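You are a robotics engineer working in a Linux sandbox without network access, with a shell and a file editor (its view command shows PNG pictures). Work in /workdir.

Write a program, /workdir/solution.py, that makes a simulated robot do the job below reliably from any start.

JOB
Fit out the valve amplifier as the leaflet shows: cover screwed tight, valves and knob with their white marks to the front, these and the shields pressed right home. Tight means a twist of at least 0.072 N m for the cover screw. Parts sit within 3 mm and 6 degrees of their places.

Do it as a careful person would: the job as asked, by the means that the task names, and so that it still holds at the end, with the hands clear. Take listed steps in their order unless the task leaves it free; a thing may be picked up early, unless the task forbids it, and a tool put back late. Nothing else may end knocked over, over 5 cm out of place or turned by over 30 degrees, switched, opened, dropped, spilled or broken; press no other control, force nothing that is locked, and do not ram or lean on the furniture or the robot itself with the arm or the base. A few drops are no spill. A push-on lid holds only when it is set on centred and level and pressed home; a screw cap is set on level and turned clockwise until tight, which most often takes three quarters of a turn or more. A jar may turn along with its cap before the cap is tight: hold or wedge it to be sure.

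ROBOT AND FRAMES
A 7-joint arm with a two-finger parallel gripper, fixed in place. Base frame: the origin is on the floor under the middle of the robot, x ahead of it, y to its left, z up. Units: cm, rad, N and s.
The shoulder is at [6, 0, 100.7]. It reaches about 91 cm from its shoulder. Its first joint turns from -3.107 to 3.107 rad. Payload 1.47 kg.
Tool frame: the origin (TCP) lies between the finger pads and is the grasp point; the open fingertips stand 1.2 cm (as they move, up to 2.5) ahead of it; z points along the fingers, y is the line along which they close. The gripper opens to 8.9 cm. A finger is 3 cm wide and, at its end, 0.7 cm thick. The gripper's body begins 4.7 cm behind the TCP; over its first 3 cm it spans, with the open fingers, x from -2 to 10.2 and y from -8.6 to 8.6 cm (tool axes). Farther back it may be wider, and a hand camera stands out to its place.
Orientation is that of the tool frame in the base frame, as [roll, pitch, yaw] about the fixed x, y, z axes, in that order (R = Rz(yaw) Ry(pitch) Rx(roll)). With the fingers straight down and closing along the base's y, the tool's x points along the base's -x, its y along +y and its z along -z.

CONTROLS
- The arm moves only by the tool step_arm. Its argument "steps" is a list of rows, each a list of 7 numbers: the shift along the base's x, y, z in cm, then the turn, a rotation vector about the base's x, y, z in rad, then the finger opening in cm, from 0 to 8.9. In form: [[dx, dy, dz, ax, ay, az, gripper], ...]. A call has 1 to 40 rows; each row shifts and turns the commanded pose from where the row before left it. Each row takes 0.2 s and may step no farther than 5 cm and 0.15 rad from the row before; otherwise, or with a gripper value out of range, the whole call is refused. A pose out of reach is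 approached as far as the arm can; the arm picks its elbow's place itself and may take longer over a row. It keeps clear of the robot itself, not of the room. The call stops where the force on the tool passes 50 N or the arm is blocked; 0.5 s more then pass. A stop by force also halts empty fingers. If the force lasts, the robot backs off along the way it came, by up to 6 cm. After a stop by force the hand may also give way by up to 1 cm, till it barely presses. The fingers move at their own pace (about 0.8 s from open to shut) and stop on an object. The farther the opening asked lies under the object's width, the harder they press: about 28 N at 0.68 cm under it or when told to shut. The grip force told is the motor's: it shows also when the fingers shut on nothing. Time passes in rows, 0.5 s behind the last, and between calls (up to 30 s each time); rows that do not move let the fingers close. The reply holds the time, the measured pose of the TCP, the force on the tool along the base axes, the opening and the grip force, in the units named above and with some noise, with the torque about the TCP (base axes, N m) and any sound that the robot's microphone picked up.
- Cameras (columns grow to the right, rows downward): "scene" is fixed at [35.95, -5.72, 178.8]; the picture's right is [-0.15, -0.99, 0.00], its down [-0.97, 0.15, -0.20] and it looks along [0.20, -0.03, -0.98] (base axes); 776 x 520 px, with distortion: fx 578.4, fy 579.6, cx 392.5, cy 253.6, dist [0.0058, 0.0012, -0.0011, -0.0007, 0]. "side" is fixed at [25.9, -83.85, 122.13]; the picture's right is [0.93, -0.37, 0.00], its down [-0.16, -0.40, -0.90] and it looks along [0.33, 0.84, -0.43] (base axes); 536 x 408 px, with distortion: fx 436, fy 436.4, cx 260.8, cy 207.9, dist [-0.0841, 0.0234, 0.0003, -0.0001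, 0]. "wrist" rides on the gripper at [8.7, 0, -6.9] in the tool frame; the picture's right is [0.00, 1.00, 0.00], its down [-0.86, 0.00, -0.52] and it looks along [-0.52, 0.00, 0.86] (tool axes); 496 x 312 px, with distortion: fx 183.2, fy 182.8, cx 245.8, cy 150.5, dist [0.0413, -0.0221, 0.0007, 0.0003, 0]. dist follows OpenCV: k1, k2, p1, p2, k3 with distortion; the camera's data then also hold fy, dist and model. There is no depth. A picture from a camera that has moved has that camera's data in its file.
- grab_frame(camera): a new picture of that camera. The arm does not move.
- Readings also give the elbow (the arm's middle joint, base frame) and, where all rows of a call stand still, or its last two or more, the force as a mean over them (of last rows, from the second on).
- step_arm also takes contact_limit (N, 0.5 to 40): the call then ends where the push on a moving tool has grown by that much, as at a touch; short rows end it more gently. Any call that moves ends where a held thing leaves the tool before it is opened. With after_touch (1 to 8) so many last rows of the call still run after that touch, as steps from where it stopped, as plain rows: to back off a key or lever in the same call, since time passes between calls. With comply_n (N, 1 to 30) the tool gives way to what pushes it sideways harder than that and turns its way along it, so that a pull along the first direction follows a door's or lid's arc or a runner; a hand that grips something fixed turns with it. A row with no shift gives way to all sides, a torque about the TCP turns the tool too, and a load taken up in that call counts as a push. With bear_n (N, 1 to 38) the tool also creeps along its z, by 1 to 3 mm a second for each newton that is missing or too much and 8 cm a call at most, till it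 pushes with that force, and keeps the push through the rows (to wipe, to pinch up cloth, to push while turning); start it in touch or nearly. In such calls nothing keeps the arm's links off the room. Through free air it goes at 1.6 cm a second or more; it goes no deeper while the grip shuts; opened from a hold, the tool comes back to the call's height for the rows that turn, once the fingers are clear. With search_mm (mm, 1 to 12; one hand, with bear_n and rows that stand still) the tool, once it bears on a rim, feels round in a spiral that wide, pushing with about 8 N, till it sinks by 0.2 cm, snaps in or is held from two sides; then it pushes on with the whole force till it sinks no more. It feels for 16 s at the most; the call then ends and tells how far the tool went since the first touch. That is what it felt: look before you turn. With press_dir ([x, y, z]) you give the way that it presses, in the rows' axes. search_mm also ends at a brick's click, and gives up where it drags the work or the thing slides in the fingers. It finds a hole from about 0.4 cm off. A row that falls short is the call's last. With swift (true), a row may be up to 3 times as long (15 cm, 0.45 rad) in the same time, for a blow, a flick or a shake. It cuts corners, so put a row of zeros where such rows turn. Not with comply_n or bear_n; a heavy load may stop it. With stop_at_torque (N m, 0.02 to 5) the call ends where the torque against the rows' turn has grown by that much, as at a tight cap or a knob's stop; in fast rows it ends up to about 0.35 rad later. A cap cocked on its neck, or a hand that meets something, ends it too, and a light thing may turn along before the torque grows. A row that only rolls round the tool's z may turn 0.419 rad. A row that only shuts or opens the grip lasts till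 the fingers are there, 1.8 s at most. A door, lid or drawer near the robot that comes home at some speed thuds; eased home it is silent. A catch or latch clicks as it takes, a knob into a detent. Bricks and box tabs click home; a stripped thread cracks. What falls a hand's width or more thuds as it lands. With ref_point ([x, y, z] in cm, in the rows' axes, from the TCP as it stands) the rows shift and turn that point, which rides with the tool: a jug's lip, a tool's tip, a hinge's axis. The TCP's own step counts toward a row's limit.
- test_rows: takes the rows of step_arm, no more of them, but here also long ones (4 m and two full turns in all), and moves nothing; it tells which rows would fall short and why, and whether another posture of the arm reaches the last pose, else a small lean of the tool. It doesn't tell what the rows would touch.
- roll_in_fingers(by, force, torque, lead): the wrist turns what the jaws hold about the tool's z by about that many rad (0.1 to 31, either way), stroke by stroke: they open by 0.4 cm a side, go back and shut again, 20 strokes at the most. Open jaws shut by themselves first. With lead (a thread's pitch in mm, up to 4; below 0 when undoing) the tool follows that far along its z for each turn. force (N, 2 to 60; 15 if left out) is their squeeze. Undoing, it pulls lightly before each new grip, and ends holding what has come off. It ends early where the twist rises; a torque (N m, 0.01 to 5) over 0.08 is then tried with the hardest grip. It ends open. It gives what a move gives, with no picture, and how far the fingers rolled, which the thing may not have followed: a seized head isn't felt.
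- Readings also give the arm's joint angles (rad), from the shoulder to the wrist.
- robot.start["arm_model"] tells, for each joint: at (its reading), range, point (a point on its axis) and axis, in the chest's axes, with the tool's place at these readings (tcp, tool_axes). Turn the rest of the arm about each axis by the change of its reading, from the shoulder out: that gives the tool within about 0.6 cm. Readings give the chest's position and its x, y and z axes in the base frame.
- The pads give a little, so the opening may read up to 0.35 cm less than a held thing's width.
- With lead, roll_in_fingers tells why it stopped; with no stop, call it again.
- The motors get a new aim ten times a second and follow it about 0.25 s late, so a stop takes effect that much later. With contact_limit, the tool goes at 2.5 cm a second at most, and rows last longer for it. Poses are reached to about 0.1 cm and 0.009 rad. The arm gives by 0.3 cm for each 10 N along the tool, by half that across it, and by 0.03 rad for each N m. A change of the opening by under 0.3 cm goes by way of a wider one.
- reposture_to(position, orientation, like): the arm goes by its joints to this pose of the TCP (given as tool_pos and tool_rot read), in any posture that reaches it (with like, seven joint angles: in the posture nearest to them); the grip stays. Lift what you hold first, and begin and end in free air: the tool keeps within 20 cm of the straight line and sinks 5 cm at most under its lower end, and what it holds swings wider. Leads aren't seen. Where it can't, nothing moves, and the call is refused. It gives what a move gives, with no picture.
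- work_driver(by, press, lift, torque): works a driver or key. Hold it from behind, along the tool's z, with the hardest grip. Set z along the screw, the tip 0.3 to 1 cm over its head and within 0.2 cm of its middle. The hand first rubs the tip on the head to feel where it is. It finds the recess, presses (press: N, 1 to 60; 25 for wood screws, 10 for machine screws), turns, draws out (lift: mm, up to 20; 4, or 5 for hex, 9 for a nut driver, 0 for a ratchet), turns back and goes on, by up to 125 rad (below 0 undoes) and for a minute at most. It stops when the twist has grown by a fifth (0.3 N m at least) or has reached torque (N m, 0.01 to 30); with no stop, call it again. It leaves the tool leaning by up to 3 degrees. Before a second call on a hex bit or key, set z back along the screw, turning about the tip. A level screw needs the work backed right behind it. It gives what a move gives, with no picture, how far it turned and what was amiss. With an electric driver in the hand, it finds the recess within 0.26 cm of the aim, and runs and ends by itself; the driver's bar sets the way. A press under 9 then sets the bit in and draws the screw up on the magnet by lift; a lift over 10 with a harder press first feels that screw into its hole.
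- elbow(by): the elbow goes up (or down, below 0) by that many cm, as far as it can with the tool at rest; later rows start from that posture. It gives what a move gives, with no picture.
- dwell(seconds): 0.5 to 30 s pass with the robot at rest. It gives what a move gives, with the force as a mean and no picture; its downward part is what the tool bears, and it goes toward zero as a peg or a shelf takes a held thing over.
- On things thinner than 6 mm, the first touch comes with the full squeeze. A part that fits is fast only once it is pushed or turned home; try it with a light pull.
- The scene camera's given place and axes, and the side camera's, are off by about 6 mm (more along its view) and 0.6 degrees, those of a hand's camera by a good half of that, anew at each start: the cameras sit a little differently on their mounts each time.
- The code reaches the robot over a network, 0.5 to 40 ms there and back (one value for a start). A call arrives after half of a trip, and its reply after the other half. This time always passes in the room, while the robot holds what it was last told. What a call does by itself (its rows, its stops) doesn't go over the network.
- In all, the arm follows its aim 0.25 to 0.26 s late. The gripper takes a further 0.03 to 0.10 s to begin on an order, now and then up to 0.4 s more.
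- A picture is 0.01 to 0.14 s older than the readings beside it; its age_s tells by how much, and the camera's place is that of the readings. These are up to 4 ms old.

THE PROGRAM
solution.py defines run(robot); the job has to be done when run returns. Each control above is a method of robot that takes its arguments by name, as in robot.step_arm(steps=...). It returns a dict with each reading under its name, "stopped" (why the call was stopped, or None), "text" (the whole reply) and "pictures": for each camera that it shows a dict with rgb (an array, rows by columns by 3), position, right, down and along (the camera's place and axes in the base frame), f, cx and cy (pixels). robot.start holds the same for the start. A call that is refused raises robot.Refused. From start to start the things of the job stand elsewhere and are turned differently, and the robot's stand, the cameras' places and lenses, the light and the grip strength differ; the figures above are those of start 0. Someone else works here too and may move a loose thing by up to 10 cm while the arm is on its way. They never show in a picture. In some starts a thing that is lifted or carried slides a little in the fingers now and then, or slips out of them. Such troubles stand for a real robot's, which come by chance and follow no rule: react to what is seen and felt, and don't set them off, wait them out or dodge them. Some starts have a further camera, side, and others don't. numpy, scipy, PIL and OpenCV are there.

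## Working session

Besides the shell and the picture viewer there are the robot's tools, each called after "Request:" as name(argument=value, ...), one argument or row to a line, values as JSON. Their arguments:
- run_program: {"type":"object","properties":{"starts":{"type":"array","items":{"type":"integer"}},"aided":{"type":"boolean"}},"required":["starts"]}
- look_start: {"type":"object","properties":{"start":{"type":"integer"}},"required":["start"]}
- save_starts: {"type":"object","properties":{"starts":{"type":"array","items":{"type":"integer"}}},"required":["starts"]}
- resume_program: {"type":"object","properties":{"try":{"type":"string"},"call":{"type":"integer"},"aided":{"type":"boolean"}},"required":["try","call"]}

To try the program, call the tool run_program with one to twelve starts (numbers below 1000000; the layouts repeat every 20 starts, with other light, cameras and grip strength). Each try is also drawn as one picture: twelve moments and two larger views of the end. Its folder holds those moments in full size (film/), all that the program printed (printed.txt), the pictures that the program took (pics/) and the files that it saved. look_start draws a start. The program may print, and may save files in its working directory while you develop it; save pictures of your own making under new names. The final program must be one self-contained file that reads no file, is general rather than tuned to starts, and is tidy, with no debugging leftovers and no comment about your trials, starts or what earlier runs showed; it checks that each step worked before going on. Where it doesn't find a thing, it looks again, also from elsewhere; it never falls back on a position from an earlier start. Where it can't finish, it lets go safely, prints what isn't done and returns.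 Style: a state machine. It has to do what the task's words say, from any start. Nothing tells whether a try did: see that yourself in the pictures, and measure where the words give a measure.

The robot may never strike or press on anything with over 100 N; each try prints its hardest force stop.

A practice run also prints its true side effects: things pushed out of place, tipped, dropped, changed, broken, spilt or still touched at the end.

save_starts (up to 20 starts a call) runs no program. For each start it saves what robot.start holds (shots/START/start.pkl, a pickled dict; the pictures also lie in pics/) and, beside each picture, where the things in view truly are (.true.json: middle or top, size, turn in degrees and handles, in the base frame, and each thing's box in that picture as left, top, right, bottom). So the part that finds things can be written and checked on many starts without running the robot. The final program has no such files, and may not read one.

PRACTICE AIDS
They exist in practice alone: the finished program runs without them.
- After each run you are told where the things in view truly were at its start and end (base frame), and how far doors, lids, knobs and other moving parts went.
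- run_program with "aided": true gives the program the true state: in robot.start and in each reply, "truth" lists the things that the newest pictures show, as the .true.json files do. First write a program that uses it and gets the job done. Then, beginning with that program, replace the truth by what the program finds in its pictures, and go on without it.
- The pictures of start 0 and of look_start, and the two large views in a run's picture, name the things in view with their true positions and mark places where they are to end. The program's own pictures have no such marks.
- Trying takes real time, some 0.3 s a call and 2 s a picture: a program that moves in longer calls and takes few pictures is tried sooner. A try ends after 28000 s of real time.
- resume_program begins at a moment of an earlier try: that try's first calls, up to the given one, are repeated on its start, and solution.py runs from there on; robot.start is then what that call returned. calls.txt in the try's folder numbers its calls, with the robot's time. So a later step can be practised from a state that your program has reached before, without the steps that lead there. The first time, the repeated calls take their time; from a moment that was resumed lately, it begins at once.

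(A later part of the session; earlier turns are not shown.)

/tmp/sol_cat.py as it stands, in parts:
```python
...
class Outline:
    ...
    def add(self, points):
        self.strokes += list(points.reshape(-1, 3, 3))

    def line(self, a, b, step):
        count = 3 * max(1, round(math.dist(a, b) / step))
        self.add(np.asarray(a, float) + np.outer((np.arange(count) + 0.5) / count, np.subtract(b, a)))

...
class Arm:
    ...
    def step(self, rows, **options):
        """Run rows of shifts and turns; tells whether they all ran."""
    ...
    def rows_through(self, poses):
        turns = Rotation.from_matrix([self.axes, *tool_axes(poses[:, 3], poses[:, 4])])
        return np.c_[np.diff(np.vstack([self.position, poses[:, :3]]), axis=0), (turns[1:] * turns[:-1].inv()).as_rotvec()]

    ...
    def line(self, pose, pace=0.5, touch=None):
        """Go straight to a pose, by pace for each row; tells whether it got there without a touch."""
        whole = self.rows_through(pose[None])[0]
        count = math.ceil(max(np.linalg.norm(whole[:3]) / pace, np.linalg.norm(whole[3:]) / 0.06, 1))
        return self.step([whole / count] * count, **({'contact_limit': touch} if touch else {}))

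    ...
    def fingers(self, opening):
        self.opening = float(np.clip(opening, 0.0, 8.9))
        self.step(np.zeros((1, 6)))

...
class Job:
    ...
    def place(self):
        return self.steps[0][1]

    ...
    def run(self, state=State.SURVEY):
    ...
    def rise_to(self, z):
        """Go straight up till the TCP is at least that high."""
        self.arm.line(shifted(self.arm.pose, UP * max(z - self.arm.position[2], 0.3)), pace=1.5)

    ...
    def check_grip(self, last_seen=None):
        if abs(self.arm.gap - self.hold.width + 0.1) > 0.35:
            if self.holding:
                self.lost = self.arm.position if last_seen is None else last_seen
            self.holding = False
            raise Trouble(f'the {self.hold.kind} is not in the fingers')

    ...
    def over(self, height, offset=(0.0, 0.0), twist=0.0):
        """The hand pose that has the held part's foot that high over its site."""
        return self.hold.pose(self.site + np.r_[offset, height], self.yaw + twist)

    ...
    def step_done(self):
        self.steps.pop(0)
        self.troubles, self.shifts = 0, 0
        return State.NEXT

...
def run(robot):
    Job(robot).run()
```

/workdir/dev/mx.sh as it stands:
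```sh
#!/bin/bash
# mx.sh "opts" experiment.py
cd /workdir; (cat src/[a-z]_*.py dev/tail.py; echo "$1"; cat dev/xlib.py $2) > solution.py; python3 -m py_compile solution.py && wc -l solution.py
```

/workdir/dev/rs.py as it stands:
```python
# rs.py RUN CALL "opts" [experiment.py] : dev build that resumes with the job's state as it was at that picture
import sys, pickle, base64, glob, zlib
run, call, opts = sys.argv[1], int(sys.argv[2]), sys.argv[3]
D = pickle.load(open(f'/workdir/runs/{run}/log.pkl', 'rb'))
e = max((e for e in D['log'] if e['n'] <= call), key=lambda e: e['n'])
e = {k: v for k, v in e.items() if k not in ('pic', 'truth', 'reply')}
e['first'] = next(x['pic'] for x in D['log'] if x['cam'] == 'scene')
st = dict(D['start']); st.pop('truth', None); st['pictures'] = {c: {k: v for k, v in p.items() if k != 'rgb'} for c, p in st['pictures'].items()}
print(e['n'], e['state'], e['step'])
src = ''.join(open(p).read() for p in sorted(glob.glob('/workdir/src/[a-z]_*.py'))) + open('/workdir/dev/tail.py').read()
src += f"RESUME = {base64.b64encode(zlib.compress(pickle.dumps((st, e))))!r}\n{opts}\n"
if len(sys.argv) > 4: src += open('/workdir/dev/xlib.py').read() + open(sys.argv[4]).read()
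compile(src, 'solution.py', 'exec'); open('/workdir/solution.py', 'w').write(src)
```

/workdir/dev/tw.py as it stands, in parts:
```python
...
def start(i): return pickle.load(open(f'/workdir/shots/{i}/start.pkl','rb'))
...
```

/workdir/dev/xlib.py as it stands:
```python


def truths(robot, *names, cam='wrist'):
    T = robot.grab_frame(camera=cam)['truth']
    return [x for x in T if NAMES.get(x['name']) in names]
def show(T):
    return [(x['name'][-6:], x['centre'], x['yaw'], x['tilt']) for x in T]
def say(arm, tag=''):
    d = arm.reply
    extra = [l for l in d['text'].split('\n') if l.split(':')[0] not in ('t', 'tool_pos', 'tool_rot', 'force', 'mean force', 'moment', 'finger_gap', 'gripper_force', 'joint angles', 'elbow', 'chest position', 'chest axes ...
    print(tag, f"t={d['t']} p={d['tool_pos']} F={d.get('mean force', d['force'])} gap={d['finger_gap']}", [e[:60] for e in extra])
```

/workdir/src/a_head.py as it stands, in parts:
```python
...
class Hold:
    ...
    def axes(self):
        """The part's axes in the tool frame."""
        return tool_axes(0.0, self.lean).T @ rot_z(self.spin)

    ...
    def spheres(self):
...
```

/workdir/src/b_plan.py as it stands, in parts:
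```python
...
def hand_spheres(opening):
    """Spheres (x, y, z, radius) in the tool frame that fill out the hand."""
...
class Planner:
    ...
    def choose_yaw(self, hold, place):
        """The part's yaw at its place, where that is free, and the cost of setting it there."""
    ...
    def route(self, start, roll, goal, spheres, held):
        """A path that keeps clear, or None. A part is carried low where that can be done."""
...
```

Request:
resume_program(
  try="062_start160",
  call=60,
  aided=true,
)

```text
start 160: the program ran to its end; ended at 306 s after 131 calls; force stops 0; side effects: none; picture: runs/064_start160/film.png
truly, at the start (base frame, cm): amplifier chassis middle [53.8, -8.0, 78.5], turned -90.0 degrees; transformer cover middle [52.6, -36.4, 75.6], turned -88.0 degrees; cover screw middle [62.6, -36.9, 75.6], turned 164.0 degrees; cover screw middle [61.6, -40.3, 75.6], turned 164.0 degrees; volume knob middle [52.9, -27.6, 73.9], turned -50.0 degrees; rectifier valve middle [65.8, 16.9, 79.5], turned -141.0 degrees; driver valve middle [53.3, 23.3, 78.6], turned 159.0 degrees; driver valve middle [57.8, 16.3, 78.6], turned -126.0 degrees; power valve middle [61.3, 23.8, 80.4], turned 144.0 degrees; power valve middle [69.3, 24.3, 80.4], turned -161.0 degrees; valve shield middle [44.2, -31.2, 77.1], turned 180.0 degrees; valve shield middle [45.7, -41.5, 77.1], turned 179.0 degrees; cross screwdriver middle [74.1, -4.0, 74.5], turned -79.0 degrees; electric cross screwdriver middle [72.3, -36.3, 88.9], turned -113.0 degrees; way bar (green end pushed in: it drives in; red: o middle [71.9, -36.1, 83.8], slid to 0.5 (shut -0.5, open 0.5); valve rack middle [61.5, 20.2, 74.3], turned -86.0 degrees
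truly, at the end (base frame, cm): amplifier chassis middle [53.8, -8.0, 78.5], turned -90.0 degrees; transformer cover middle [60.4, -8.1, 81.4], turned -90.0 degrees; cover screw middle [60.4, -4.1, 83.9], turned -133.0 degrees; cover screw middle [60.4, -11.9, 83.9], turned -27.0 degrees; volume knob middle [52.9, -27.6, 73.9], turned -50.0 degrees; rectifier valve middle [65.8, 16.9, 79.5], turned -141.0 degrees; driver valve middle [53.3, 23.3, 78.6], turned 159.0 degrees; driver valve middle [57.8, 16.3, 78.6], turned -126.0 degrees; power valve middle [61.3, 23.8, 80.4], turned 144.0 degrees; power valve middle [69.3, 24.3, 80.4], turned -161.0 degrees; valve shield middle [44.2, -31.2, 77.1], turned 180.0 degrees; valve shield middle [45.7, -41.5, 77.1], turned 179.0 degrees
truly, parts that move: way bar (green end pushed in: it drives in; red: o slides from -5 (shut) to 5 (open) mm: 5 at the start, 5 to 5 on the way, 5 at the end; electric cross screwdriver shaft turns from 0 (shut) to 360 (open) degrees: -0 at the start, -0 to -0 on the way, -0 at the end
grasp: the screw is not in the fingers
The amplifier is fitted out.
```

```bash
cd /workdir; grep -E 'INSPECT|SEEK|^[a-z]|tumble|drag|RESULT|hold' runs/064*/trace.txt | cut -c1-200 | head -40; python3 dev/rs.py 062_start160 116 "ONLY=('screw',); FIRST='SEEK'; PEEK=True"
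```

```text
  SEEK lost None spots [array([ 57.5 , -19.07,  83.95]), array([ 61.62, -40.32,  76.55]), array([ 50.24, -41.79,  72.95]), array([ 61.5 , -39.78,  76.55])] true [[62.6, -36.9, 75.6], [56.4, -19.5, 79.
  INSPECT spot [ 57.5  -19.07  83.95] 2.5 -> lying screw [ 56.47 -19.6   78.75] yaw 144 s=8.2 err [ 0.07 -0.1  -0.03] tilt 80 yaw -125.0 cpu 2.0
#63 t=120.1 drag right screw
  INSPECT spot [ 53.22 -17.26  78.75] 3.5 -> lying screw [ 55.61 -19.94  78.75] yaw 80 s=5.6 err [ 0.01 -0.04 -0.03] tilt 81 yaw 175.0 cpu 2.9
   hold [0.9 0.  2.6] lean 0.0 spin 90.0
   hold [ 0.86 -0.    2.64] lean 0.0 spin 90.0
#88 t=168.2 tumble right screw
  INSPECT spot [ 52.52 -36.4   72.95] 3.5 -> lying screw [ 52.67 -36.48  72.95] yaw 163 s=3.2 err [ 0.17 -0.08 -0.03] tilt 81 yaw -102.0 cpu 2.9
   hold [-1.62 -0.    2.6 ] lean 0.0 spin 180.0
   hold [-2.61 -0.    2.42] lean 81.0 spin 0.0
   hold [-2.61 -0.    2.42] lean 81.0 spin 0.0
   RESULT screw [ 60.38 -11.9   82.85] s=0.00 err [-0.02 -0.   -0.05] yaw 0.0 tilt 0
   RESULT cover [60.38 -8.   78.75] s=0.00 err [-0.02  0.1  -0.05] yaw 0.1 tilt 0
   hold [0. 0. 4.] lean 0.0 spin 0.0
grasp: the screw is not in the fingers
   hold [0. 0. 4.] lean 0.0 spin -30.0
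   hold [0.07 0.   4.06] lean 0.0 spin -30.0
   hold [0.07 0.   4.06] lean 0.0 spin -30.0
   RESULT screw [60.37 -4.1  82.85] s=0.00 err [-0.03 -0.   -0.05] yaw 0.0 tilt 0
   RESULT cover [60.38 -8.   78.75] s=0.00 err [-0.02  0.1  -0.05] yaw 0.1 tilt 0
107 inspect ('fit', 'right screw')
```

Request:
resume_program(
  try="062_start160",
  call=116,
  aided=true,
)

```text
start 160: the program ran to its end; ended at 334 s after 82 calls; force stops 0; side effects: none; picture: runs/065_start160/film.png
truly, at the start (base frame, cm): amplifier chassis middle [53.8, -8.0, 78.5], turned -90.0 degrees; transformer cover middle [52.6, -36.4, 75.6], turned -88.0 degrees; cover screw middle [62.6, -36.9, 75.6], turned 164.0 degrees; cover screw middle [61.6, -40.3, 75.6], turned 164.0 degrees; volume knob middle [52.9, -27.6, 73.9], turned -50.0 degrees; rectifier valve middle [65.8, 16.9, 79.5], turned -141.0 degrees; driver valve middle [53.3, 23.3, 78.6], turned 159.0 degrees; driver valve middle [57.8, 16.3, 78.6], turned -126.0 degrees; power valve middle [61.3, 23.8, 80.4], turned 144.0 degrees; power valve middle [69.3, 24.3, 80.4], turned -161.0 degrees; valve shield middle [44.2, -31.2, 77.1], turned 180.0 degrees; valve shield middle [45.7, -41.5, 77.1], turned 179.0 degrees; cross screwdriver middle [74.1, -4.0, 74.5], turned -79.0 degrees; electric cross screwdriver middle [72.3, -36.3, 88.9], turned -113.0 degrees; way bar (green end pushed in: it drives in; red: o middle [71.9, -36.1, 83.8], slid to 0.5 (shut -0.5, open 0.5); valve rack middle [61.5, 20.2, 74.3], turned -86.0 degrees
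truly, at the end (base frame, cm): amplifier chassis middle [53.8, -8.0, 78.5], turned -90.0 degrees; transformer cover middle [60.4, -8.1, 81.4], turned -90.0 degrees; cover screw middle [60.4, -4.1, 83.9], turned -158.0 degrees; cover screw middle [60.4, -11.9, 83.9], turned -59.0 degrees; volume knob middle [52.9, -27.6, 73.9], turned -50.0 degrees; rectifier valve middle [65.8, 16.9, 79.5], turned -141.0 degrees; driver valve middle [53.3, 23.3, 78.6], turned 159.0 degrees; driver valve middle [57.8, 16.3, 78.6], turned -126.0 degrees; power valve middle [61.3, 23.8, 80.4], turned 144.0 degrees; power valve middle [69.3, 24.3, 80.4], turned -161.0 degrees; valve shield middle [44.2, -31.2, 77.1], turned 180.0 degrees; valve shield middle [45.7, -41.5, 77.1], turned 179.0 degrees
truly, parts that move: way bar (green end pushed in: it drives in; red: o slides from -5 (shut) to 5 (open) mm: 5 at the start, 5 to 5 on the way, 5 at the end; electric cross screwdriver shaft turns from 0 (shut) to 360 (open) degrees: -0 at the start, -0 to -0 on the way, -0 at the end
The amplifier is fitted out.
```

```bash
cd /workdir; grep -E 'INSPECT|SEEK|^[a-z]|tumble|drag|RESULT|hold' runs/065*/trace.txt | cut -c1-200 | head -40
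```

```text
  SEEK lost [ 54.31 -22.35  78.75] spots [array([ 54.91, -21.9 ,  78.75]), array([ 54.31, -22.35,  78.75]), array([ 50.19, -41.61,  72.95]), array([ 60.03, -16.82,  83.95])] true [[62.6, -36.9, 75.6],
  INSPECT spot [ 54.91 -21.9   78.75] 2.5 -> upturned screw [ 54.91 -21.79  78.75] yaw 0 s=10.5 err [ 0.01  0.01 -0.05] tilt 180 yaw 119.0 cpu 1.7
   hold [-0.9 -0.   2.6] lean 0.0 spin 180.0
   hold [-0.9  -0.    2.58] lean 0.0 spin 180.0
#129 t=235.7 tumble right screw
  INSPECT spot [ 47.8  -20.02  78.75] 3.5 -> lying screw [ 47.72 -19.13  78.75] yaw 93 s=8.3 err [ 0.02 -0.03 -0.03] tilt 81 yaw -180.0 cpu 2.7
   hold [-1.62 -0.    2.6 ] lean 0.0 spin 180.0
   hold [-2.65 -0.    2.43] lean 81.0 spin 0.0
   hold [-2.65 -0.    2.43] lean 81.0 spin 0.0
   RESULT screw [ 60.38 -11.9   82.85] s=0.00 err [-0.02 -0.   -0.05] yaw 0.0 tilt 0
   RESULT cover [60.38 -8.   78.75] s=0.00 err [-0.02  0.1  -0.05] yaw 0.1 tilt 0
   hold [0. 0. 4.] lean 0.0 spin -70.0
   hold [ 0.06 -0.    4.04] lean 0.0 spin -70.0
   hold [ 0.06 -0.    4.04] lean 0.0 spin -70.0
   RESULT screw [60.37 -4.1  82.85] s=0.00 err [-0.03 -0.   -0.05] yaw 0.0 tilt 0
   RESULT cover [60.38 -8.   78.75] s=0.00 err [-0.02  0.1  -0.05] yaw 0.1 tilt 0
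```

```bash
cd /workdir; grep -nE -A9 'locate left screw' runs/064*/trace.txt | cut -c1-170 | head -30
cat > dev/x19.py <<'E'
# lay each screw down on purpose at a random spot, often near a wall, and let the job recover
def experiment(spy, job):
    arm = job.arm; rng = np.random.default_rng(int(abs(spy.start['pictures']['scene']['position'][0] * 1000)) + 5)
    done, carry, give_up = set(), job.carry, job.give_up
    def dropping():
        kind = job.place.kind
        if job.place not in done and kind == 'screw':
            done.add(job.place); spy.state = 'drop'
            job.yaw, _ = job.planner.choose_yaw(job.hold, job.place)
            sp = np.r_[hand_spheres(arm.gap), job.hold.spheres()]
            path = job.planner.route(arm.pose, arm.joints[6], job.over(job.place.clear + 2.0), sp, kind)
            k = min(int(rng.integers(4, max(len(path) - 2, 5))), len(path) - 2)
            rows = arm.rows_through(path); shut = arm.opening
            arm.step(rows[:k]); job.rise_to(arm.position[2] + 1.0)
            arm.step([np.r_[0, 0, 0.1, arm.axes[:, 1] * 0.08 * rng.choice([-1, 1])]] * int(rng.integers(4, 7)))
            arm.fingers(2.0); at = arm.position
            job.rise_to(job.world.bench + 22); p = arm.pose; p[4] = 0; arm.line(p, pace=2)
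            arm.fingers(shut); job.check_grip(at)
        return carry()
    def skip():
        print('SKIPPED', job.place.name)
        if job.holding: return give_up()
        job.lost = None; job.astray = False; job.rise_to(job.world.bench + 22); return job.step_done()
    job.carry, job.give_up = dropping, skip
    job.run()
E
dev/mx.sh "ONLY=('cover','screw'); PEEK=False" dev/x19.py
```

```text
33:#128 t=231.0 locate left screw
34-    screw [ 61.64 -40.1   74.55] s=0.59 err [-0.96 -3.2  -0.05] yaw 0.0 tilt 0
35-   hold [0. 0. 4.] lean 0.0 spin 0.0
36-#133 t=236.9 approach left screw
37-    screw [ 61.49 -40.56  74.55] s=0.52 err [-1.11 -3.66 -0.05] yaw 0.0 tilt 0
38-#135 t=243.4 grasp left screw
39-grasp: the screw is not in the fingers
40-#141 t=250.4 recover left screw
41:#144 t=256.1 locate left screw
42-    screw [ 62.61 -36.88  74.55] s=0.78 err [ 0.01  0.02 -0.05] yaw 0.0 tilt 0
43-   hold [0. 0. 4.] lean 0.0 spin -30.0
44-#148 t=261.4 approach left screw
45-    screw [ 62.54 -36.69  74.55] s=0.69 err [-0.06  0.21 -0.05] yaw 0.0 tilt 0
46-#150 t=264.4 grasp left screw
47-   hold [0.07 0.   4.06] lean 0.0 spin -30.0
48-#157 t=271.8 carry left screw
49-   hold [0.07 0.   4.06] lean 0.0 spin -30.0
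50-   in hand screw [60.39 -4.09 85.82] s=0.00 err [-0.11  0.01 -0.08] yaw 0.0 tilt 1
2611 solution.py
```

Request:
run_program(
  starts=[161,162,164,165,166,170],
  aided=true,
)

```text
start 161: the program ran to its end; ended at 346 s after 184 calls; force stops 0; side effects: none; picture: runs/066_start161/film.png
truly, at the start (base frame, cm): amplifier chassis middle [43.8, 2.0, 78.5], turned -90.0 degrees; transformer cover middle [45.4, -25.3, 75.6], turned -81.0 degrees; cover screw middle [55.7, -26.3, 75.6], turned -175.0 degrees; cover screw middle [56.1, -29.9, 75.6], turned -175.0 degrees; volume knob middle [55.1, -17.1, 73.9], turned -27.0 degrees; rectifier valve middle [50.3, 23.1, 79.5], turned -147.0 degrees; driver valve middle [38.5, 30.7, 78.6], turned 153.0 degrees; driver valve middle [42.3, 23.4, 78.6], turned -132.0 degrees; power valve middle [46.5, 30.5, 80.4], turned 138.0 degrees; power valve middle [54.5, 30.2, 80.4], turned -167.0 degrees; valve shield middle [35.5, -17.4, 77.1], turned 31.0 degrees; valve shield middle [37.1, -24.9, 77.1], turned 152.0 degrees; cross screwdriver middle [61.3, 9.7, 74.5], turned -86.0 degrees; valve rack middle [46.4, 26.9, 74.3], turned -92.0 degrees; amplifier leaflet middle [77.9, 5.5, 86.3], turned -90.0 degrees; electric cross screwdriver middle [64.0, -27.0, 88.9], turned -91.0 degrees
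truly, at the end (base frame, cm): amplifier chassis middle [43.8, 2.0, 78.5], turned -90.0 degrees; transformer cover middle [50.4, 1.9, 81.4], turned 90.0 degrees; cover screw middle [50.4, -1.9, 83.9], turned 75.0 degrees; cover screw middle [50.4, 5.9, 83.9], turned -62.0 degrees; volume knob middle [55.1, -17.1, 73.9], turned -27.0 degrees; rectifier valve middle [50.3, 23.1, 79.5], turned -147.0 degrees; driver valve middle [38.5, 30.7, 78.6], turned 153.0 degrees; driver valve middle [42.3, 23.4, 78.6], turned -132.0 degrees; power valve middle [46.5, 30.5, 80.4], turned 138.0 degrees; power valve middle [54.5, 30.2, 80.4], turned -167.0 degrees; valve shield middle [35.5, -17.4, 77.1], turned 31.0 degrees; valve shield middle [37.1, -24.9, 77.1], turned 152.0 degrees; electric cross screwdriver middle [64.0, -27.0, 88.9], turned -91.0 degrees; cover screw block middle [55.8, -28.0, 74.2], turned -85.0 degrees; way bar (green end pushed in: it drives in; red: o middle [63.5, -27.0, 83.8], slid to 0.5 (shut -0.5, open 0.5)
truly, parts that move: way bar (green end pushed in: it drives in; red: o slides from -5 (shut) to 5 (open) mm: 5 at the start, 5 to 5 on the way, 5 at the end; electric cross screwdriver shaft turns from 0 (shut) to 360 (open) degrees: -0 at the start, -0 to -0 on the way, -0 at the end
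set_down: the cover does not come down on the deck
carry: the screw is not in the fingers
carry: the screw is not in the fingers
The amplifier is fitted out.

start 162: the program ran to its end; ended at 598 s after 369 calls; force stops 0; side effects: none; picture: runs/066_start162/film.png
truly, at the start (base frame, cm): amplifier chassis middle [63.8, 7.0, 78.5], turned -90.0 degrees; transformer cover middle [65.7, -20.1, 75.6], turned -88.0 degrees; cover screw middle [74.9, -19.0, 75.6], turned -180.0 degrees; cover screw middle [74.9, -22.6, 75.6], turned -180.0 degrees; volume knob middle [82.0, -7.8, 73.9], turned -10.0 degrees; rectifier valve middle [67.1, 27.9, 79.5], turned -137.0 degrees; driver valve middle [54.2, 33.4, 78.6], turned 163.0 degrees; driver valve middle [59.1, 26.9, 78.6], turned -122.0 degrees; power valve middle [62.1, 34.5, 80.4], turned 148.0 degrees; power valve middle [70.0, 35.6, 80.4], turned -157.0 degrees; valve shield middle [56.0, -14.8, 77.1], turned 48.0 degrees; valve shield middle [54.3, -25.4, 77.1], turned -154.0 degrees; cover screw block middle [74.9, -20.8, 74.2], turned -90.0 degrees; electric cross screwdriver middle [83.5, -17.8, 88.9], turned -86.0 degrees; way bar (green end pushed in: it drives in; red: o middle [83.0, -17.8, 83.8], slid to 0.5 (shut -0.5, open 0.5)
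truly, at the end (base frame, cm): amplifier chassis middle [63.8, 7.0, 78.5], turned -90.0 degrees; transformer cover middle [70.4, 6.9, 81.4], turned 89.0 degrees; cover screw middle [70.4, 10.9, 83.9], turned -153.0 degrees; cover screw middle [79.3, -16.6, 73.3], turned -72.0 degrees; volume knob middle [82.0, -7.8, 73.9], turned -10.0 degrees; rectifier valve middle [67.1, 27.9, 79.5], turned -137.0 degrees; driver valve middle [54.2, 33.4, 78.6], turned 163.0 degrees; driver valve middle [59.1, 26.9, 78.6], turned -122.0 degrees; power valve middle [62.1, 34.5, 80.4], turned 148.0 degrees; power valve middle [70.0, 35.6, 80.4], turned -157.0 degrees; valve shield middle [56.0, -14.8, 77.1], turned 48.0 degrees; valve shield middle [54.3, -25.4, 77.1], turned -154.0 degrees
truly, parts that move: way bar (green end pushed in: it drives in; red: o slides from -5 (shut) to 5 (open) mm: 5 at the start, 5 to 5 on the way, 5 at the end; electric cross screwdriver shaft turns from 0 (shut) to 360 (open) degrees: -0 at the start, -0 to -0 on the way, -0 at the end
carry: the screw is not in the fingers
inspect: the lost screw is not found
inspect: the hand has no room at the lying screw
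inspect: the hand has no room at the lying screw
drag: the hand touched something on its way to the upturned screw
inspect: the hand has no room at the lying screw
inspect: the hand has no room at the lying screw
inspect: the hand has no room at the lying screw
inspect: the hand has no room at the lying screw
inspect: the hand has no room at the lying screw
SKIPPED right screw
carry: the screw is not in the fingers
inspect: the lost screw is not found
The amplifier is fitted out.

start 164: the program ran to its end; ended at 445 s after 258 calls; force stops 0; side effects: none; picture: runs/066_start164/film.png
truly, at the start (base frame, cm): amplifier chassis middle [58.8, -8.0, 78.5], turned -90.0 degrees; transformer cover middle [59.8, -32.1, 75.6], turned -100.0 degrees; cover screw middle [70.2, -38.6, 75.6], turned -171.0 degrees; cover screw middle [70.8, -42.2, 75.6], turned -171.0 degrees; volume knob middle [69.3, -26.8, 73.9], turned -95.0 degrees; rectifier valve middle [63.7, 14.4, 79.5], turned -145.0 degrees; driver valve middle [51.6, 21.5, 78.6], turned 155.0 degrees; driver valve middle [55.7, 14.4, 78.6], turned -130.0 degrees; power valve middle [59.6, 21.6, 80.4], turned 140.0 degrees; power valve middle [67.6, 21.7, 80.4], turned -165.0 degrees; valve shield middle [52.0, -30.1, 77.1], turned -5.0 degrees; valve shield middle [50.8, -42.1, 77.1], turned 171.0 degrees; valve rack middle [59.6, 18.0, 74.3], turned -90.0 degrees
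truly, at the end (base frame, cm): amplifier chassis middle [58.8, -8.0, 78.5], turned -90.0 degrees; transformer cover middle [65.4, -8.0, 81.4], turned -91.0 degrees; cover screw middle [65.4, -11.9, 83.9], turned -21.0 degrees; cover screw middle [65.4, -4.1, 83.9], turned -106.0 degrees; volume knob middle [69.3, -26.8, 73.9], turned -95.0 degrees; rectifier valve middle [63.7, 14.4, 79.5], turned -145.0 degrees; driver valve middle [51.6, 21.5, 78.6], turned 155.0 degrees; driver valve middle [55.7, 14.4, 78.6], turned -130.0 degrees; power valve middle [59.6, 21.6, 80.4], turned 140.0 degrees; power valve middle [67.6, 21.7, 80.4], turned -165.0 degrees; valve shield middle [52.0, -30.1, 77.1], turned -6.0 degrees; valve shield middle [50.8, -42.1, 77.1], turned 171.0 degrees; cross screwdriver middle [50.0, 36.0, 74.5], turned -90.0 degrees; woofer screw middle [57.3, 33.1, 75.6], turned 180.0 degrees; valve rack middle [59.6, 18.0, 74.3], turned -90.0 degrees; woofer screw middle [57.3, 36.7, 75.6], turned 180.0 degrees
truly, parts that move: way bar (green end pushed in: it drives in; red: o slides from -5 (shut) to 5 (open) mm: 5 at the start, 5 to 5 on the way, 5 at the end; electric cross screwdriver shaft turns from 0 (shut) to 360 (open) degrees: -0 at the start, -0 to -0 on the way, 0 at the end
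carry: the screw is not in the fingers
carry: the screw is not in the fingers
grasp: the hand touched something on its way to the lying screw
The amplifier is fitted out.

start 165: the program ran to its end; ended at 1539 s after 895 calls; force stops 0; side effects: none; picture: runs/066_start165/film.png
truly, at the start (base frame, cm): amplifier chassis middle [53.8, -3.0, 78.5], turned -90.0 degrees; transformer cover middle [53.1, -28.1, 75.6], turned -96.0 degrees; volume knob middle [73.3, -17.8, 73.9], turned 21.0 degrees; rectifier valve middle [63.1, 19.8, 79.5], turned -144.0 degrees; driver valve middle [51.0, 26.8, 78.6], turned 156.0 degrees; driver valve middle [55.1, 19.7, 78.6], turned -129.0 degrees; power valve middle [59.0, 26.9, 80.4], turned 141.0 degrees; power valve middle [67.0, 27.1, 80.4], turned -164.0 degrees; valve shield middle [44.0, -24.0, 77.1], turned 176.0 degrees; valve shield middle [45.4, -31.5, 77.1], turned -159.0 degrees; electric cross screwdriver middle [72.7, -26.6, 88.9], turned -87.0 degrees; way bar (green end pushed in: it drives in; red: o middle [72.2, -26.6, 83.8], slid to 0.5 (shut -0.5, open 0.5); cover screw block middle [64.4, -31.6, 74.2], turned -99.0 degrees; electric cross screwdriver shaft middle [72.8, -26.6, 78.5], turned to -0.0 degrees (shut 0.0, open 360.0); blue screwdriver block middle [72.8, -26.6, 76.5], turned -87.0 degrees; cross screwdriver middle [67.4, 4.7, 74.5], turned -91.0 degrees
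truly, at the end (base frame, cm): amplifier chassis middle [53.8, -3.0, 78.5], turned -90.0 degrees; transformer cover middle [60.4, -3.0, 81.4], turned 90.0 degrees; cover screw middle [52.1, -38.9, 73.3], turned -173.0 degrees; volume knob middle [73.3, -17.8, 73.9], turned 21.0 degrees; rectifier valve middle [63.1, 19.8, 79.5], turned -144.0 degrees; driver valve middle [51.0, 26.8, 78.6], turned 156.0 degrees; driver valve middle [55.1, 19.7, 78.6], turned -129.0 degrees; power valve middle [59.0, 26.9, 80.4], turned 141.0 degrees; power valve middle [67.0, 27.1, 80.4], turned -164.0 degrees; valve shield middle [44.0, -24.0, 77.1], turned 176.0 degrees; valve shield middle [45.4, -31.5, 77.1], turned -159.0 degrees
truly, parts that move: way bar (green end pushed in: it drives in; red: o slides from -5 (shut) to 5 (open) mm: 5 at the start, 5 to 5 on the way, 5 at the end; electric cross screwdriver shaft turns from 0 (shut) to 360 (open) degrees: -0 at the start, -0 to -0 on the way, -0 at the end
carry: the cover is not in the fingers
carry: the cover is not in the fingers
carry: the screw is not in the fingers
carry: the screw is not in the fingers
inspect: the lost screw is not found
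inspect: the lost screw is not found
inspect: the lost screw is not found
inspect: the lost screw is not found
inspect: the lost screw is not found
inspect: the lost screw is not found
inspect: the lost screw is not found
inspect: the lost screw is not found
SKIPPED right screw
carry: the screw is not in the fingers
inspect: the hand has no room at the lying screw
inspect: the hand has no room at the lying screw
inspect: the hand has no room at the lying screw
tumble: the left screw does not stand up
inspect: the hand has no room at the upturned screw
inspect: the hand has no room at the upturned screw
inspect: the lost screw is not found
inspect: the lost screw is not found
inspect: the hand has no room at the upturned screw
SKIPPED left screw
The amplifier is fitted out.

start 166: the program ran to its end; ended at 558 s after 308 calls; force stops 0; side effects: none; picture: runs/066_start166/film.png
truly, at the start (base frame, cm): amplifier chassis middle [43.8, -13.0, 78.5], turned -90.0 degrees; transformer cover middle [45.8, -41.2, 75.6], turned -89.0 degrees; volume knob middle [48.2, -31.8, 73.9], turned -14.0 degrees; rectifier valve middle [55.8, 9.2, 79.5], turned -146.0 degrees; driver valve middle [44.0, 16.7, 78.6], turned 154.0 degrees; driver valve middle [47.8, 9.4, 78.6], turned -131.0 degrees; power valve middle [51.9, 16.5, 80.4], turned 139.0 degrees; power valve middle [59.9, 16.2, 80.4], turned -166.0 degrees; valve shield middle [37.6, -32.9, 77.1], turned -167.0 degrees; valve shield middle [35.2, -44.7, 77.1], turned 155.0 degrees; electric cross screwdriver middle [62.0, -31.7, 88.9], turned -77.0 degrees; way bar (green end pushed in: it drives in; red: o middle [61.5, -31.8, 83.8], slid to 0.5 (shut -0.5, open 0.5); cross screwdriver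 middle [63.4, -6.2, 74.5], turned -113.0 degrees; electric cross screwdriver shaft middle [62.0, -31.6, 78.5], turned to -0.0 degrees (shut 0.0, open 360.0); blue screwdriver block middle [62.1, -31.6, 76.5], turned -77.0 degrees; valve rack middle [51.9, 12.9, 74.3], turned -91.0 degrees
truly, at the end (base frame, cm): amplifier chassis middle [43.8, -13.0, 78.5], turned -90.0 degrees; transformer cover middle [50.5, -13.1, 81.4], turned -90.0 degrees; cover screw middle [50.4, -16.9, 83.9], turned 149.0 degrees; cover screw middle [50.4, -9.1, 83.9], turned -154.0 degrees; volume knob middle [52.9, -37.0, 73.9], turned -7.0 degrees; rectifier valve middle [55.8, 9.2, 79.5], turned -146.0 degrees; driver valve middle [44.0, 16.7, 78.6], turned 154.0 degrees; driver valve middle [47.8, 9.4, 78.6], turned -131.0 degrees; power valve middle [51.9, 16.5, 80.4], turned 139.0 degrees; power valve middle [59.9, 16.2, 80.4], turned -166.0 degrees; valve shield middle [37.6, -32.9, 77.1], turned -167.0 degrees; valve shield middle [35.2, -44.7, 77.1], turned 155.0 degrees; electric cross screwdriver middle [62.0, -31.7, 88.9], turned -77.0 degrees; way bar (green end pushed in: it drives in; red: o middle [61.5, -31.8, 83.8], slid to 0.5 (shut -0.5, open 0.5); valve rack middle [51.9, 12.9, 74.3], turned -91.0 degrees; cross screwdriver middle [63.4, -6.2, 74.5], turned -113.0 degrees
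truly, parts that move: way bar (green end pushed in: it drives in; red: o slides from -5 (shut) to 5 (open) mm: 5 at the start, 5 to 5 on the way, 5 at the end; electric cross screwdriver shaft turns from 0 (shut) to 360 (open) degrees: -0 at the start, -0 to -0 on the way, -0 at the end
carry: the screw is not in the fingers
carry: the screw is not in the fingers
inspect: the lost screw is not found
grasp: the lying screw is not in the fingers
The amplifier is fitted out.

start 170: the program ran to its end; ended at 353 s after 207 calls; force stops 0; side effects: none; picture: runs/066_start170/film.png
truly, at the start (base frame, cm): amplifier chassis middle [63.8, -8.0, 78.5], turned -90.0 degrees; transformer cover middle [64.4, -31.6, 75.6], turned 88.0 degrees; volume knob middle [71.4, -32.1, 73.9], turned -8.0 degrees; rectifier valve middle [73.9, 13.9, 79.5], turned -166.0 degrees; driver valve middle [65.3, 25.0, 78.6], turned 134.0 degrees; driver valve middle [66.4, 16.8, 78.6], turned -151.0 degrees; power valve middle [72.7, 22.1, 80.4], turned 119.0 degrees; power valve middle [80.2, 19.2, 80.4], turned 174.0 degrees; valve shield middle [54.9, -30.7, 77.1], turned 170.0 degrees; valve shield middle [55.6, -38.3, 77.1], turned -141.0 degrees
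truly, at the end (base frame, cm): amplifier chassis middle [63.8, -8.0, 78.5], turned -90.0 degrees; transformer cover middle [70.4, -8.1, 81.4], turned 90.0 degrees; volume knob middle [71.4, -32.1, 73.9], turned -8.0 degrees; rectifier valve middle [73.9, 13.9, 79.5], turned -166.0 degrees; driver valve middle [65.3, 25.0, 78.6], turned 134.0 degrees; driver valve middle [66.4, 16.8, 78.6], turned -151.0 degrees; power valve middle [72.7, 22.1, 80.4], turned 119.0 degrees; power valve middle [80.2, 19.2, 80.4], turned 174.0 degrees; valve shield middle [54.9, -30.7, 77.1], turned 170.0 degrees; valve shield middle [55.6, -38.3, 77.1], turned -141.0 degrees; cross screwdriver middle [55.0, 36.0, 74.5], turned -90.0 degrees
truly, parts that move: way bar (green end pushed in: it drives in; red: o slides from -5 (shut) to 5 (open) mm: 5 at the start, 5 to 5 on the way, 5 at the end; electric cross screwdriver shaft turns from 0 (shut) to 360 (open) degrees: -0 at the start, -0 to -0 on the way, -0 at the end
carry: the screw is not in the fingers
carry: the screw is not in the fingers
grasp: the hand touched something on its way to the lying screw
The amplifier is fitted out.
```

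```bash
cd /workdir; for d in runs/066*; do echo == $d; grep -E 'INSPECT|^[a-zA-Z]|tumble|drag|RESULT screw' $d/trace.txt | grep -v 'carry: the screw' | sed 's/  */ /g; s/cpu.*//' | cut -c1-150 | head -24; done
```

```text
== runs/066_start161
set_down: the cover does not come down on the deck
 INSPECT spot [66.45 -6.08 73.09] 2.5 -> lying screw [66.65 -5.75 73.09] yaw 55 s=5.2 err [-0.05 -0.05 0.11] tilt 81 yaw 112.0 
 RESULT screw [50.38 -1.93 82.99] s=0.00 err [-0.02 -0.03 0.09] yaw 0.0 tilt 0
 INSPECT spot [58.29 1.05 73.09] 2.5 -> lying screw [58.66 0.79 73.09] yaw -33 s=10.6 err [-0.14 -0.01 0.11] tilt 81 yaw 90.0 
#139 t=272.9 tumble left screw
 INSPECT spot [66.65 -5.75 73.09] 3.5 -> lying screw [66.65 -5.6 73.09] yaw -56 s=7.1 err [0.05 0.1 0.11] tilt 81 yaw 61.0 
 RESULT screw [50.38 5.87 82.99] s=0.00 err [-0.02 -0.03 0.09] yaw 0.0 tilt 0
The amplifier is fitted out.
== runs/066_start162
 INSPECT spot [ 78.31 -17.48 73.04] 2.5 -> upturned screw [ 77.83 -17.58 73.04] yaw 0 s=7.4 err [-0.57 -0.18 0.04] tilt 180 yaw -8.0 
#64 t=116.4 drag right screw
 INSPECT spot [ 70.31 -14.85 73.04] 3.5 -> screw [ 66.9 -14. 73.04] yaw 0 s=-1.7 err [-4.2 6. -1.56] tilt 0 yaw -142.0 
inspect: the lost screw is not found
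 INSPECT spot [ 78.47 -17.4 73.04] 2.5 -> lying screw [ 79.05 -17.03 73.04] yaw 28 s=13.1 err [ 0.65 0.37 -0.64] tilt 180 yaw -8.0 
inspect: the hand has no room at the lying screw
 INSPECT spot [ 78.47 -17.4 73.04] 2.5 -> lying screw [ 79.08 -17. 73.04] yaw 28 s=9.0 err [ 0.68 0.4 -0.64] tilt 180 yaw -8.0 
inspect: the hand has no room at the lying screw
 INSPECT spot [ 78.47 -17.4 73.04] 2.5 -> upturned screw [ 78.2 -17.37 73.04] yaw 0 s=7.4 err [-0.2 0.03 0.04] tilt 180 yaw -8.0 
#133 t=222.1 drag right screw
drag: the hand touched something on its way to the upturned screw
 INSPECT spot [ 78.47 -17.4 73.04] 2.5 -> lying screw [ 79.02 -16.87 73.04] yaw 19 s=9.0 err [ 0.62 0.53 -0.64] tilt 180 yaw -8.0 
inspect: the hand has no room at the lying screw
 INSPECT spot [ 78.47 -17.4 73.04] 2.5 -> lying screw [ 79.08 -16.9 73.04] yaw 20 s=5.3 err [ 0.68 0.5 -0.64] tilt 180 yaw -8.0 
inspect: the hand has no room at the lying screw
 INSPECT spot [ 78.47 -17.4 73.04] 2.5 -> lying screw [ 79.08 -16.87 73.04] yaw 20 s=8.7 err [ 0.68 0.53 -0.64] tilt 180 yaw -8.0 
inspect: the hand has no room at the lying screw
 INSPECT spot [ 78.47 -17.4 73.04] 2.5 -> lying screw [ 79.01 -16.9 73.04] yaw 18 s=7.4 err [ 0.61 0.5 -0.64] tilt 180 yaw -8.0 
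inspect: the hand has no room at the lying screw
 INSPECT spot [ 78.47 -17.4 73.04] 2.5 -> lying screw [ 79.08 -16.87 73.04] yaw 20 s=5.7 err [ 0.68 0.53 -0.64] tilt 180 yaw -8.0 
inspect: the hand has no room at the lying screw
SKIPPED right screw
 INSPECT spot [ 78.29 -17.3 73.68] 2.5 -> upturned screw [ 78.24 -17.36 73.04] yaw 0 s=7.0 err [-0.16 0.04 0.04] tilt 180 yaw -8.0 
#262 t=412.1 drag left screw
== runs/066_start164
 INSPECT spot [ 70.06 -33.53 73.07] 2.5 -> lying screw [ 70.49 -33.6 73.07] yaw -162 s=5.3 err [-0.01 -0. 0.09] tilt 81 yaw 120.0 
#75 t=127.0 drag right screw
 INSPECT spot [ 62.86 -36.01 73.07] 3.5 -> lying screw [ 62.53 -36.01 73.07] yaw 14 s=5.1 err [-0.07 0.09 0.09] tilt 81 yaw 110.0 
 RESULT screw [ 65.37 -11.93 82.97] s=0.00 err [-0.03 -0.03 0.07] yaw 0.0 tilt 0
 INSPECT spot [ 56.58 -24.24 73.07] 2.5 -> lying screw [ 56.5 -25.05 73.07] yaw -105 s=2.2 err [-0.1 0.15 0.09] tilt 81 yaw 7.0 
 INSPECT spot [ 57.1 -26.68 73.07] 5.0 -> lying screw [ 56.65 -25.09 73.07] yaw -89 s=10.9 err [0.05 0.11 0.09] tilt 81 yaw 7.0 
grasp: the hand touched something on its way to the lying screw
 INSPECT spot [ 56.58 -24.24 73.07] 2.5 -> lying screw [ 56.4 -25.05 73.07] yaw -100 s=2.0 err [-0.2 0.15 0.09] tilt 81 yaw 7.0 
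 INSPECT spot [ 56.65 -25.09 73.07] 5.0 -> lying screw [ 56.47 -25.17 73.07] yaw -100 s=8.8 err [-0.13 0.03 0.09] tilt 81 yaw 7.0 
#211 t=369.7 tumble left screw
 INSPECT spot [ 62.53 -36.01 73.07] 3.5 -> lying screw [ 62.76 -35.86 73.07] yaw -113 s=5.0 err [0.16 0.04 0.09] tilt 81 yaw -25.0 
 RESULT screw [65.4 -4.13 82.97] s=0.00 err [-0. -0.03 0.07] yaw 0.0 tilt 0
The amplifier is fitted out.
== runs/066_start165
carry: the cover is not in the fingers
 INSPECT spot [ 54.32 -25.7 72.98] 7.0 -> cover [ 52.47 -27.7 72.98] yaw 91 s=43.0 err [-0.03 0. -0.02] tilt 0 yaw -89.0 
carry: the cover is not in the fingers
 INSPECT spot [ 56.44 -34.31 72.98] 7.0 -> cover [ 55.29 -31.81 72.98] yaw 100 s=41.5 err [-0.01 -0.01 -0.02] tilt 0 yaw -80.0 
 INSPECT spot [ 51.55 -11.07 78.78] 2.5 -> lying screw [ 51.88 -11.17 78.78] yaw -10 s=10.4 err [-0.12 0.03 -0. ] tilt 81 yaw 48.0 
#116 t=215.6 tumble right screw
 INSPECT spot [ 55.29 -31.81 72.98] 3.5 -> lying screw [ 55.32 -31.64 72.98] yaw 45 s=3.9 err [-0.08 -0.04 -0. ] tilt 81 yaw 105.0 
 INSPECT spot [ 64.89 -42.33 72.98] 2.5 -> screw [ 64.36 -40.92 72.98] yaw 0 s=-2.0 None 
 INSPECT spot [ 54.54 -31.81 72.98] 5.0 -> screw [ 50.46 -37.02 72.98] yaw 0 s=-1.4 err [-14.24 -7.12 -1.62] tilt 0 yaw 171.0 
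 INSPECT spot [ 61.36 -42.3 72.98] 2.5 -> upturned screw [ 62.3 -40.43 72.98] yaw 0 s=-1.9 None 
 INSPECT spot [ 67.39 -42.16 72.98] 2.5 -> screw [ 66.76 -39.62 72.98] yaw 0 s=-2.1 err [ 2.06 -9.72 -1.62] tilt 0 yaw 171.0 
 INSPECT spot [ 69.89 -42.54 72.98] 2.5 -> screw [ 70.3 -40.04 72.98] yaw 0 s=-2.3 None 
inspect: the lost screw is not found
 INSPECT spot [ 57.87 -42.26 72.98] 2.5 -> screw [ 55.52 -39.7 72.98] yaw 0 s=-2.0 err [-9.18 -9.8 -1.62] tilt 0 yaw 171.0 
 INSPECT spot [ 54.54 -31.81 72.98] 5.0 -> screw [ 54.44 -28.06 72.98] yaw 0 s=-1.5 err [-10.26 1.84 -1.62] tilt 0 yaw 171.0 
inspect: the lost screw is not found
 INSPECT spot [ 58.08 -42.41 72.98] 2.5 -> screw [ 56.86 -40.71 72.98] yaw 0 s=-2.0 err [ -7.84 -10.81 -1.62] tilt 0 yaw 171.0 
 INSPECT spot [ 54.54 -31.81 72.98] 5.0 -> screw [ 59.24 -27.19 72.98] yaw 0 s=-1.4 err [-5.46 2.71 -1.62] tilt 0 yaw 171.0 
inspect: the lost screw is not found
 INSPECT spot [ 58.08 -42.41 72.98] 2.5 -> screw [ 55.65 -39.88 72.98] yaw 0 s=-2.2 err [-9.05 -9.98 -1.62] tilt 0 yaw 171.0 
 INSPECT spot [ 54.54 -31.81 72.98] 5.0 -> screw [ 57.09 -29.31 72.98] yaw 0 s=-1.4 err [-7.61 0.59 -1.62] tilt 0 yaw 171.0 
inspect: the lost screw is not found
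 INSPECT spot [ 54.54 -31.81 72.98] 5.0 -> screw [ 50.42 -36.55 72.98] yaw 0 s=-0.5 err [-14.28 -6.65 -1.62] tilt 0 yaw 171.0 
inspect: the lost screw is not found
== runs/066_start166
 INSPECT spot [ 53.04 -39.48 72.98] 2.5 -> lying screw [ 53.23 -39.41 72.98] yaw 18 s=3.4 err [-0.07 -0.01 -0. ] tilt 81 yaw 108.0 
 RESULT screw [ 50.44 -16.88 82.88] s=0.00 err [ 0.04 0.02 -0.02] yaw 0.0 tilt 0
 INSPECT spot [ 46.08 -30.32 72.98] 2.5 -> screw [ 46.16 -30.19 72.98] yaw 0 s=10.8 err [ 0.06 0.01 -0.02] tilt 0 yaw -147.0 
#130 t=224.7 drag left screw
 INSPECT spot [ 44.77 -38.07 72.98] 3.5 -> screw [ 41.45 -39.68 72.98] yaw 0 s=-2.3 err [-4.65 -8.98 0.68] tilt 81 yaw -179.0 
inspect: the lost screw is not found
 INSPECT spot [ 53.02 -37.68 74.78] 2.5 -> screw [ 51.43 -37.45 72.98] yaw 0 s=-0.0 err [ 5.33 -6.75 0.68] tilt 81 yaw -179.0 
 INSPECT spot [ 44.77 -38.07 72.98] 5.0 -> screw [ 39.53 -33.77 72.98] yaw 0 s=-0.0 err [-6.57 -3.07 0.68] tilt 81 yaw -179.0 
 INSPECT spot [ 54.03 -36.02 74.78] 2.5 -> lying screw [ 52.27 -38.64 72.98] yaw 62 s=3.3 err [ 6.17 -7.94 -0. ] tilt 81 yaw -179.0 
grasp: the lying screw is not in the fingers
 INSPECT spot [ 53.02 -37.68 74.78] 2.5 -> screw [ 51.4 -37.36 72.98] yaw 0 s=-0.0 err [ 5.3 -6.66 0.68] tilt 81 yaw -179.0 
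 INSPECT spot [ 52.27 -38.64 72.98] 5.0 -> screw [ 51.44 -37.5 72.98] yaw 0 s=-0.0 err [ 5.34 -6.8 0.68] tilt 81 yaw -179.0 
 INSPECT spot [ 54.03 -36.02 74.78] 2.5 -> screw [ 51.47 -37.59 72.98] yaw 0 s=-0.0 err [ 5.37 -6.89 0.68] tilt 81 yaw -179.0 
 INSPECT spot [ 51.56 -36.24 72.98] 2.5 -> screw [ 51.41 -37.38 72.98] yaw 0 s=-0.0 err [ 5.31 -6.68 0.68] tilt 81 yaw -179.0 
 INSPECT spot [ 46.11 -31.2 72.98] 2.5 -> lying screw [ 46.11 -30.74 72.98] yaw 82 s=6.2 err [ 0.01 -0.04 -0. ] tilt 81 yaw -179.0 
#268 t=479.1 drag left screw
 INSPECT spot [ 45.22 -36.68 72.98] 3.5 -> lying screw [ 45.44 -37.35 72.98] yaw 108 s=3.4 err [ 0.14 -0.25 -0. ] tilt 81 yaw -136.0 
 RESULT screw [50.42 -9.08 82.88] s=0.00 err [ 0.02 0.02 -0.02] yaw 0.0 tilt 0
The amplifier is fitted out.
== runs/066_start170
 INSPECT spot [ 69.95 -31.94 74.77] 2.5 -> screw [ 69.64 -32.35 72.97] yaw 0 s=-0.0 err [ 4.94 1.65 -0.03] tilt 0 yaw 178.0 
 INSPECT spot [ 64.33 -33.84 72.97] 5.0 -> screw [ 64.71 -34.05 72.97] yaw 0 s=5.4 err [ 0.01 -0.05 -0.03] tilt 0 yaw 178.0 
 RESULT screw [ 70.41 -11.89 82.87] s=0.00 err [ 0.01 0.01 -0.03] yaw 0.0 tilt 0
 INSPECT spot [ 62.52 -10.37 78.77] 2.5 -> lying screw [62.85 -9.46 78.77] yaw 78 s=5.7 err [ 0.75 0.54 -0.01] tilt 81 yaw 83.0 
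grasp: the hand touched something on its way to the lying screw
 INSPECT spot [ 62.81 -10.45 78.77] 2.5 -> lying screw [ 62.17 -10. 78.77] yaw 164 s=3.8 err [-0.03 0. -0.01] tilt 81 yaw 83.0 
#160 t=272.5 drag left screw
 INSPECT spot [59.77 -9.3 78.77] 3.5 -> lying screw [ 61.96 -10.09 78.77] yaw 162 s=4.3 err [ 0.06 0.01 -0.01] tilt 81 yaw 102.0 
 RESULT screw [70.39 -4.09 82.87] s=0.00 err [-0.01 0.01 -0.03] yaw 0.0 tilt 0
The amplifier is fitted out.
```

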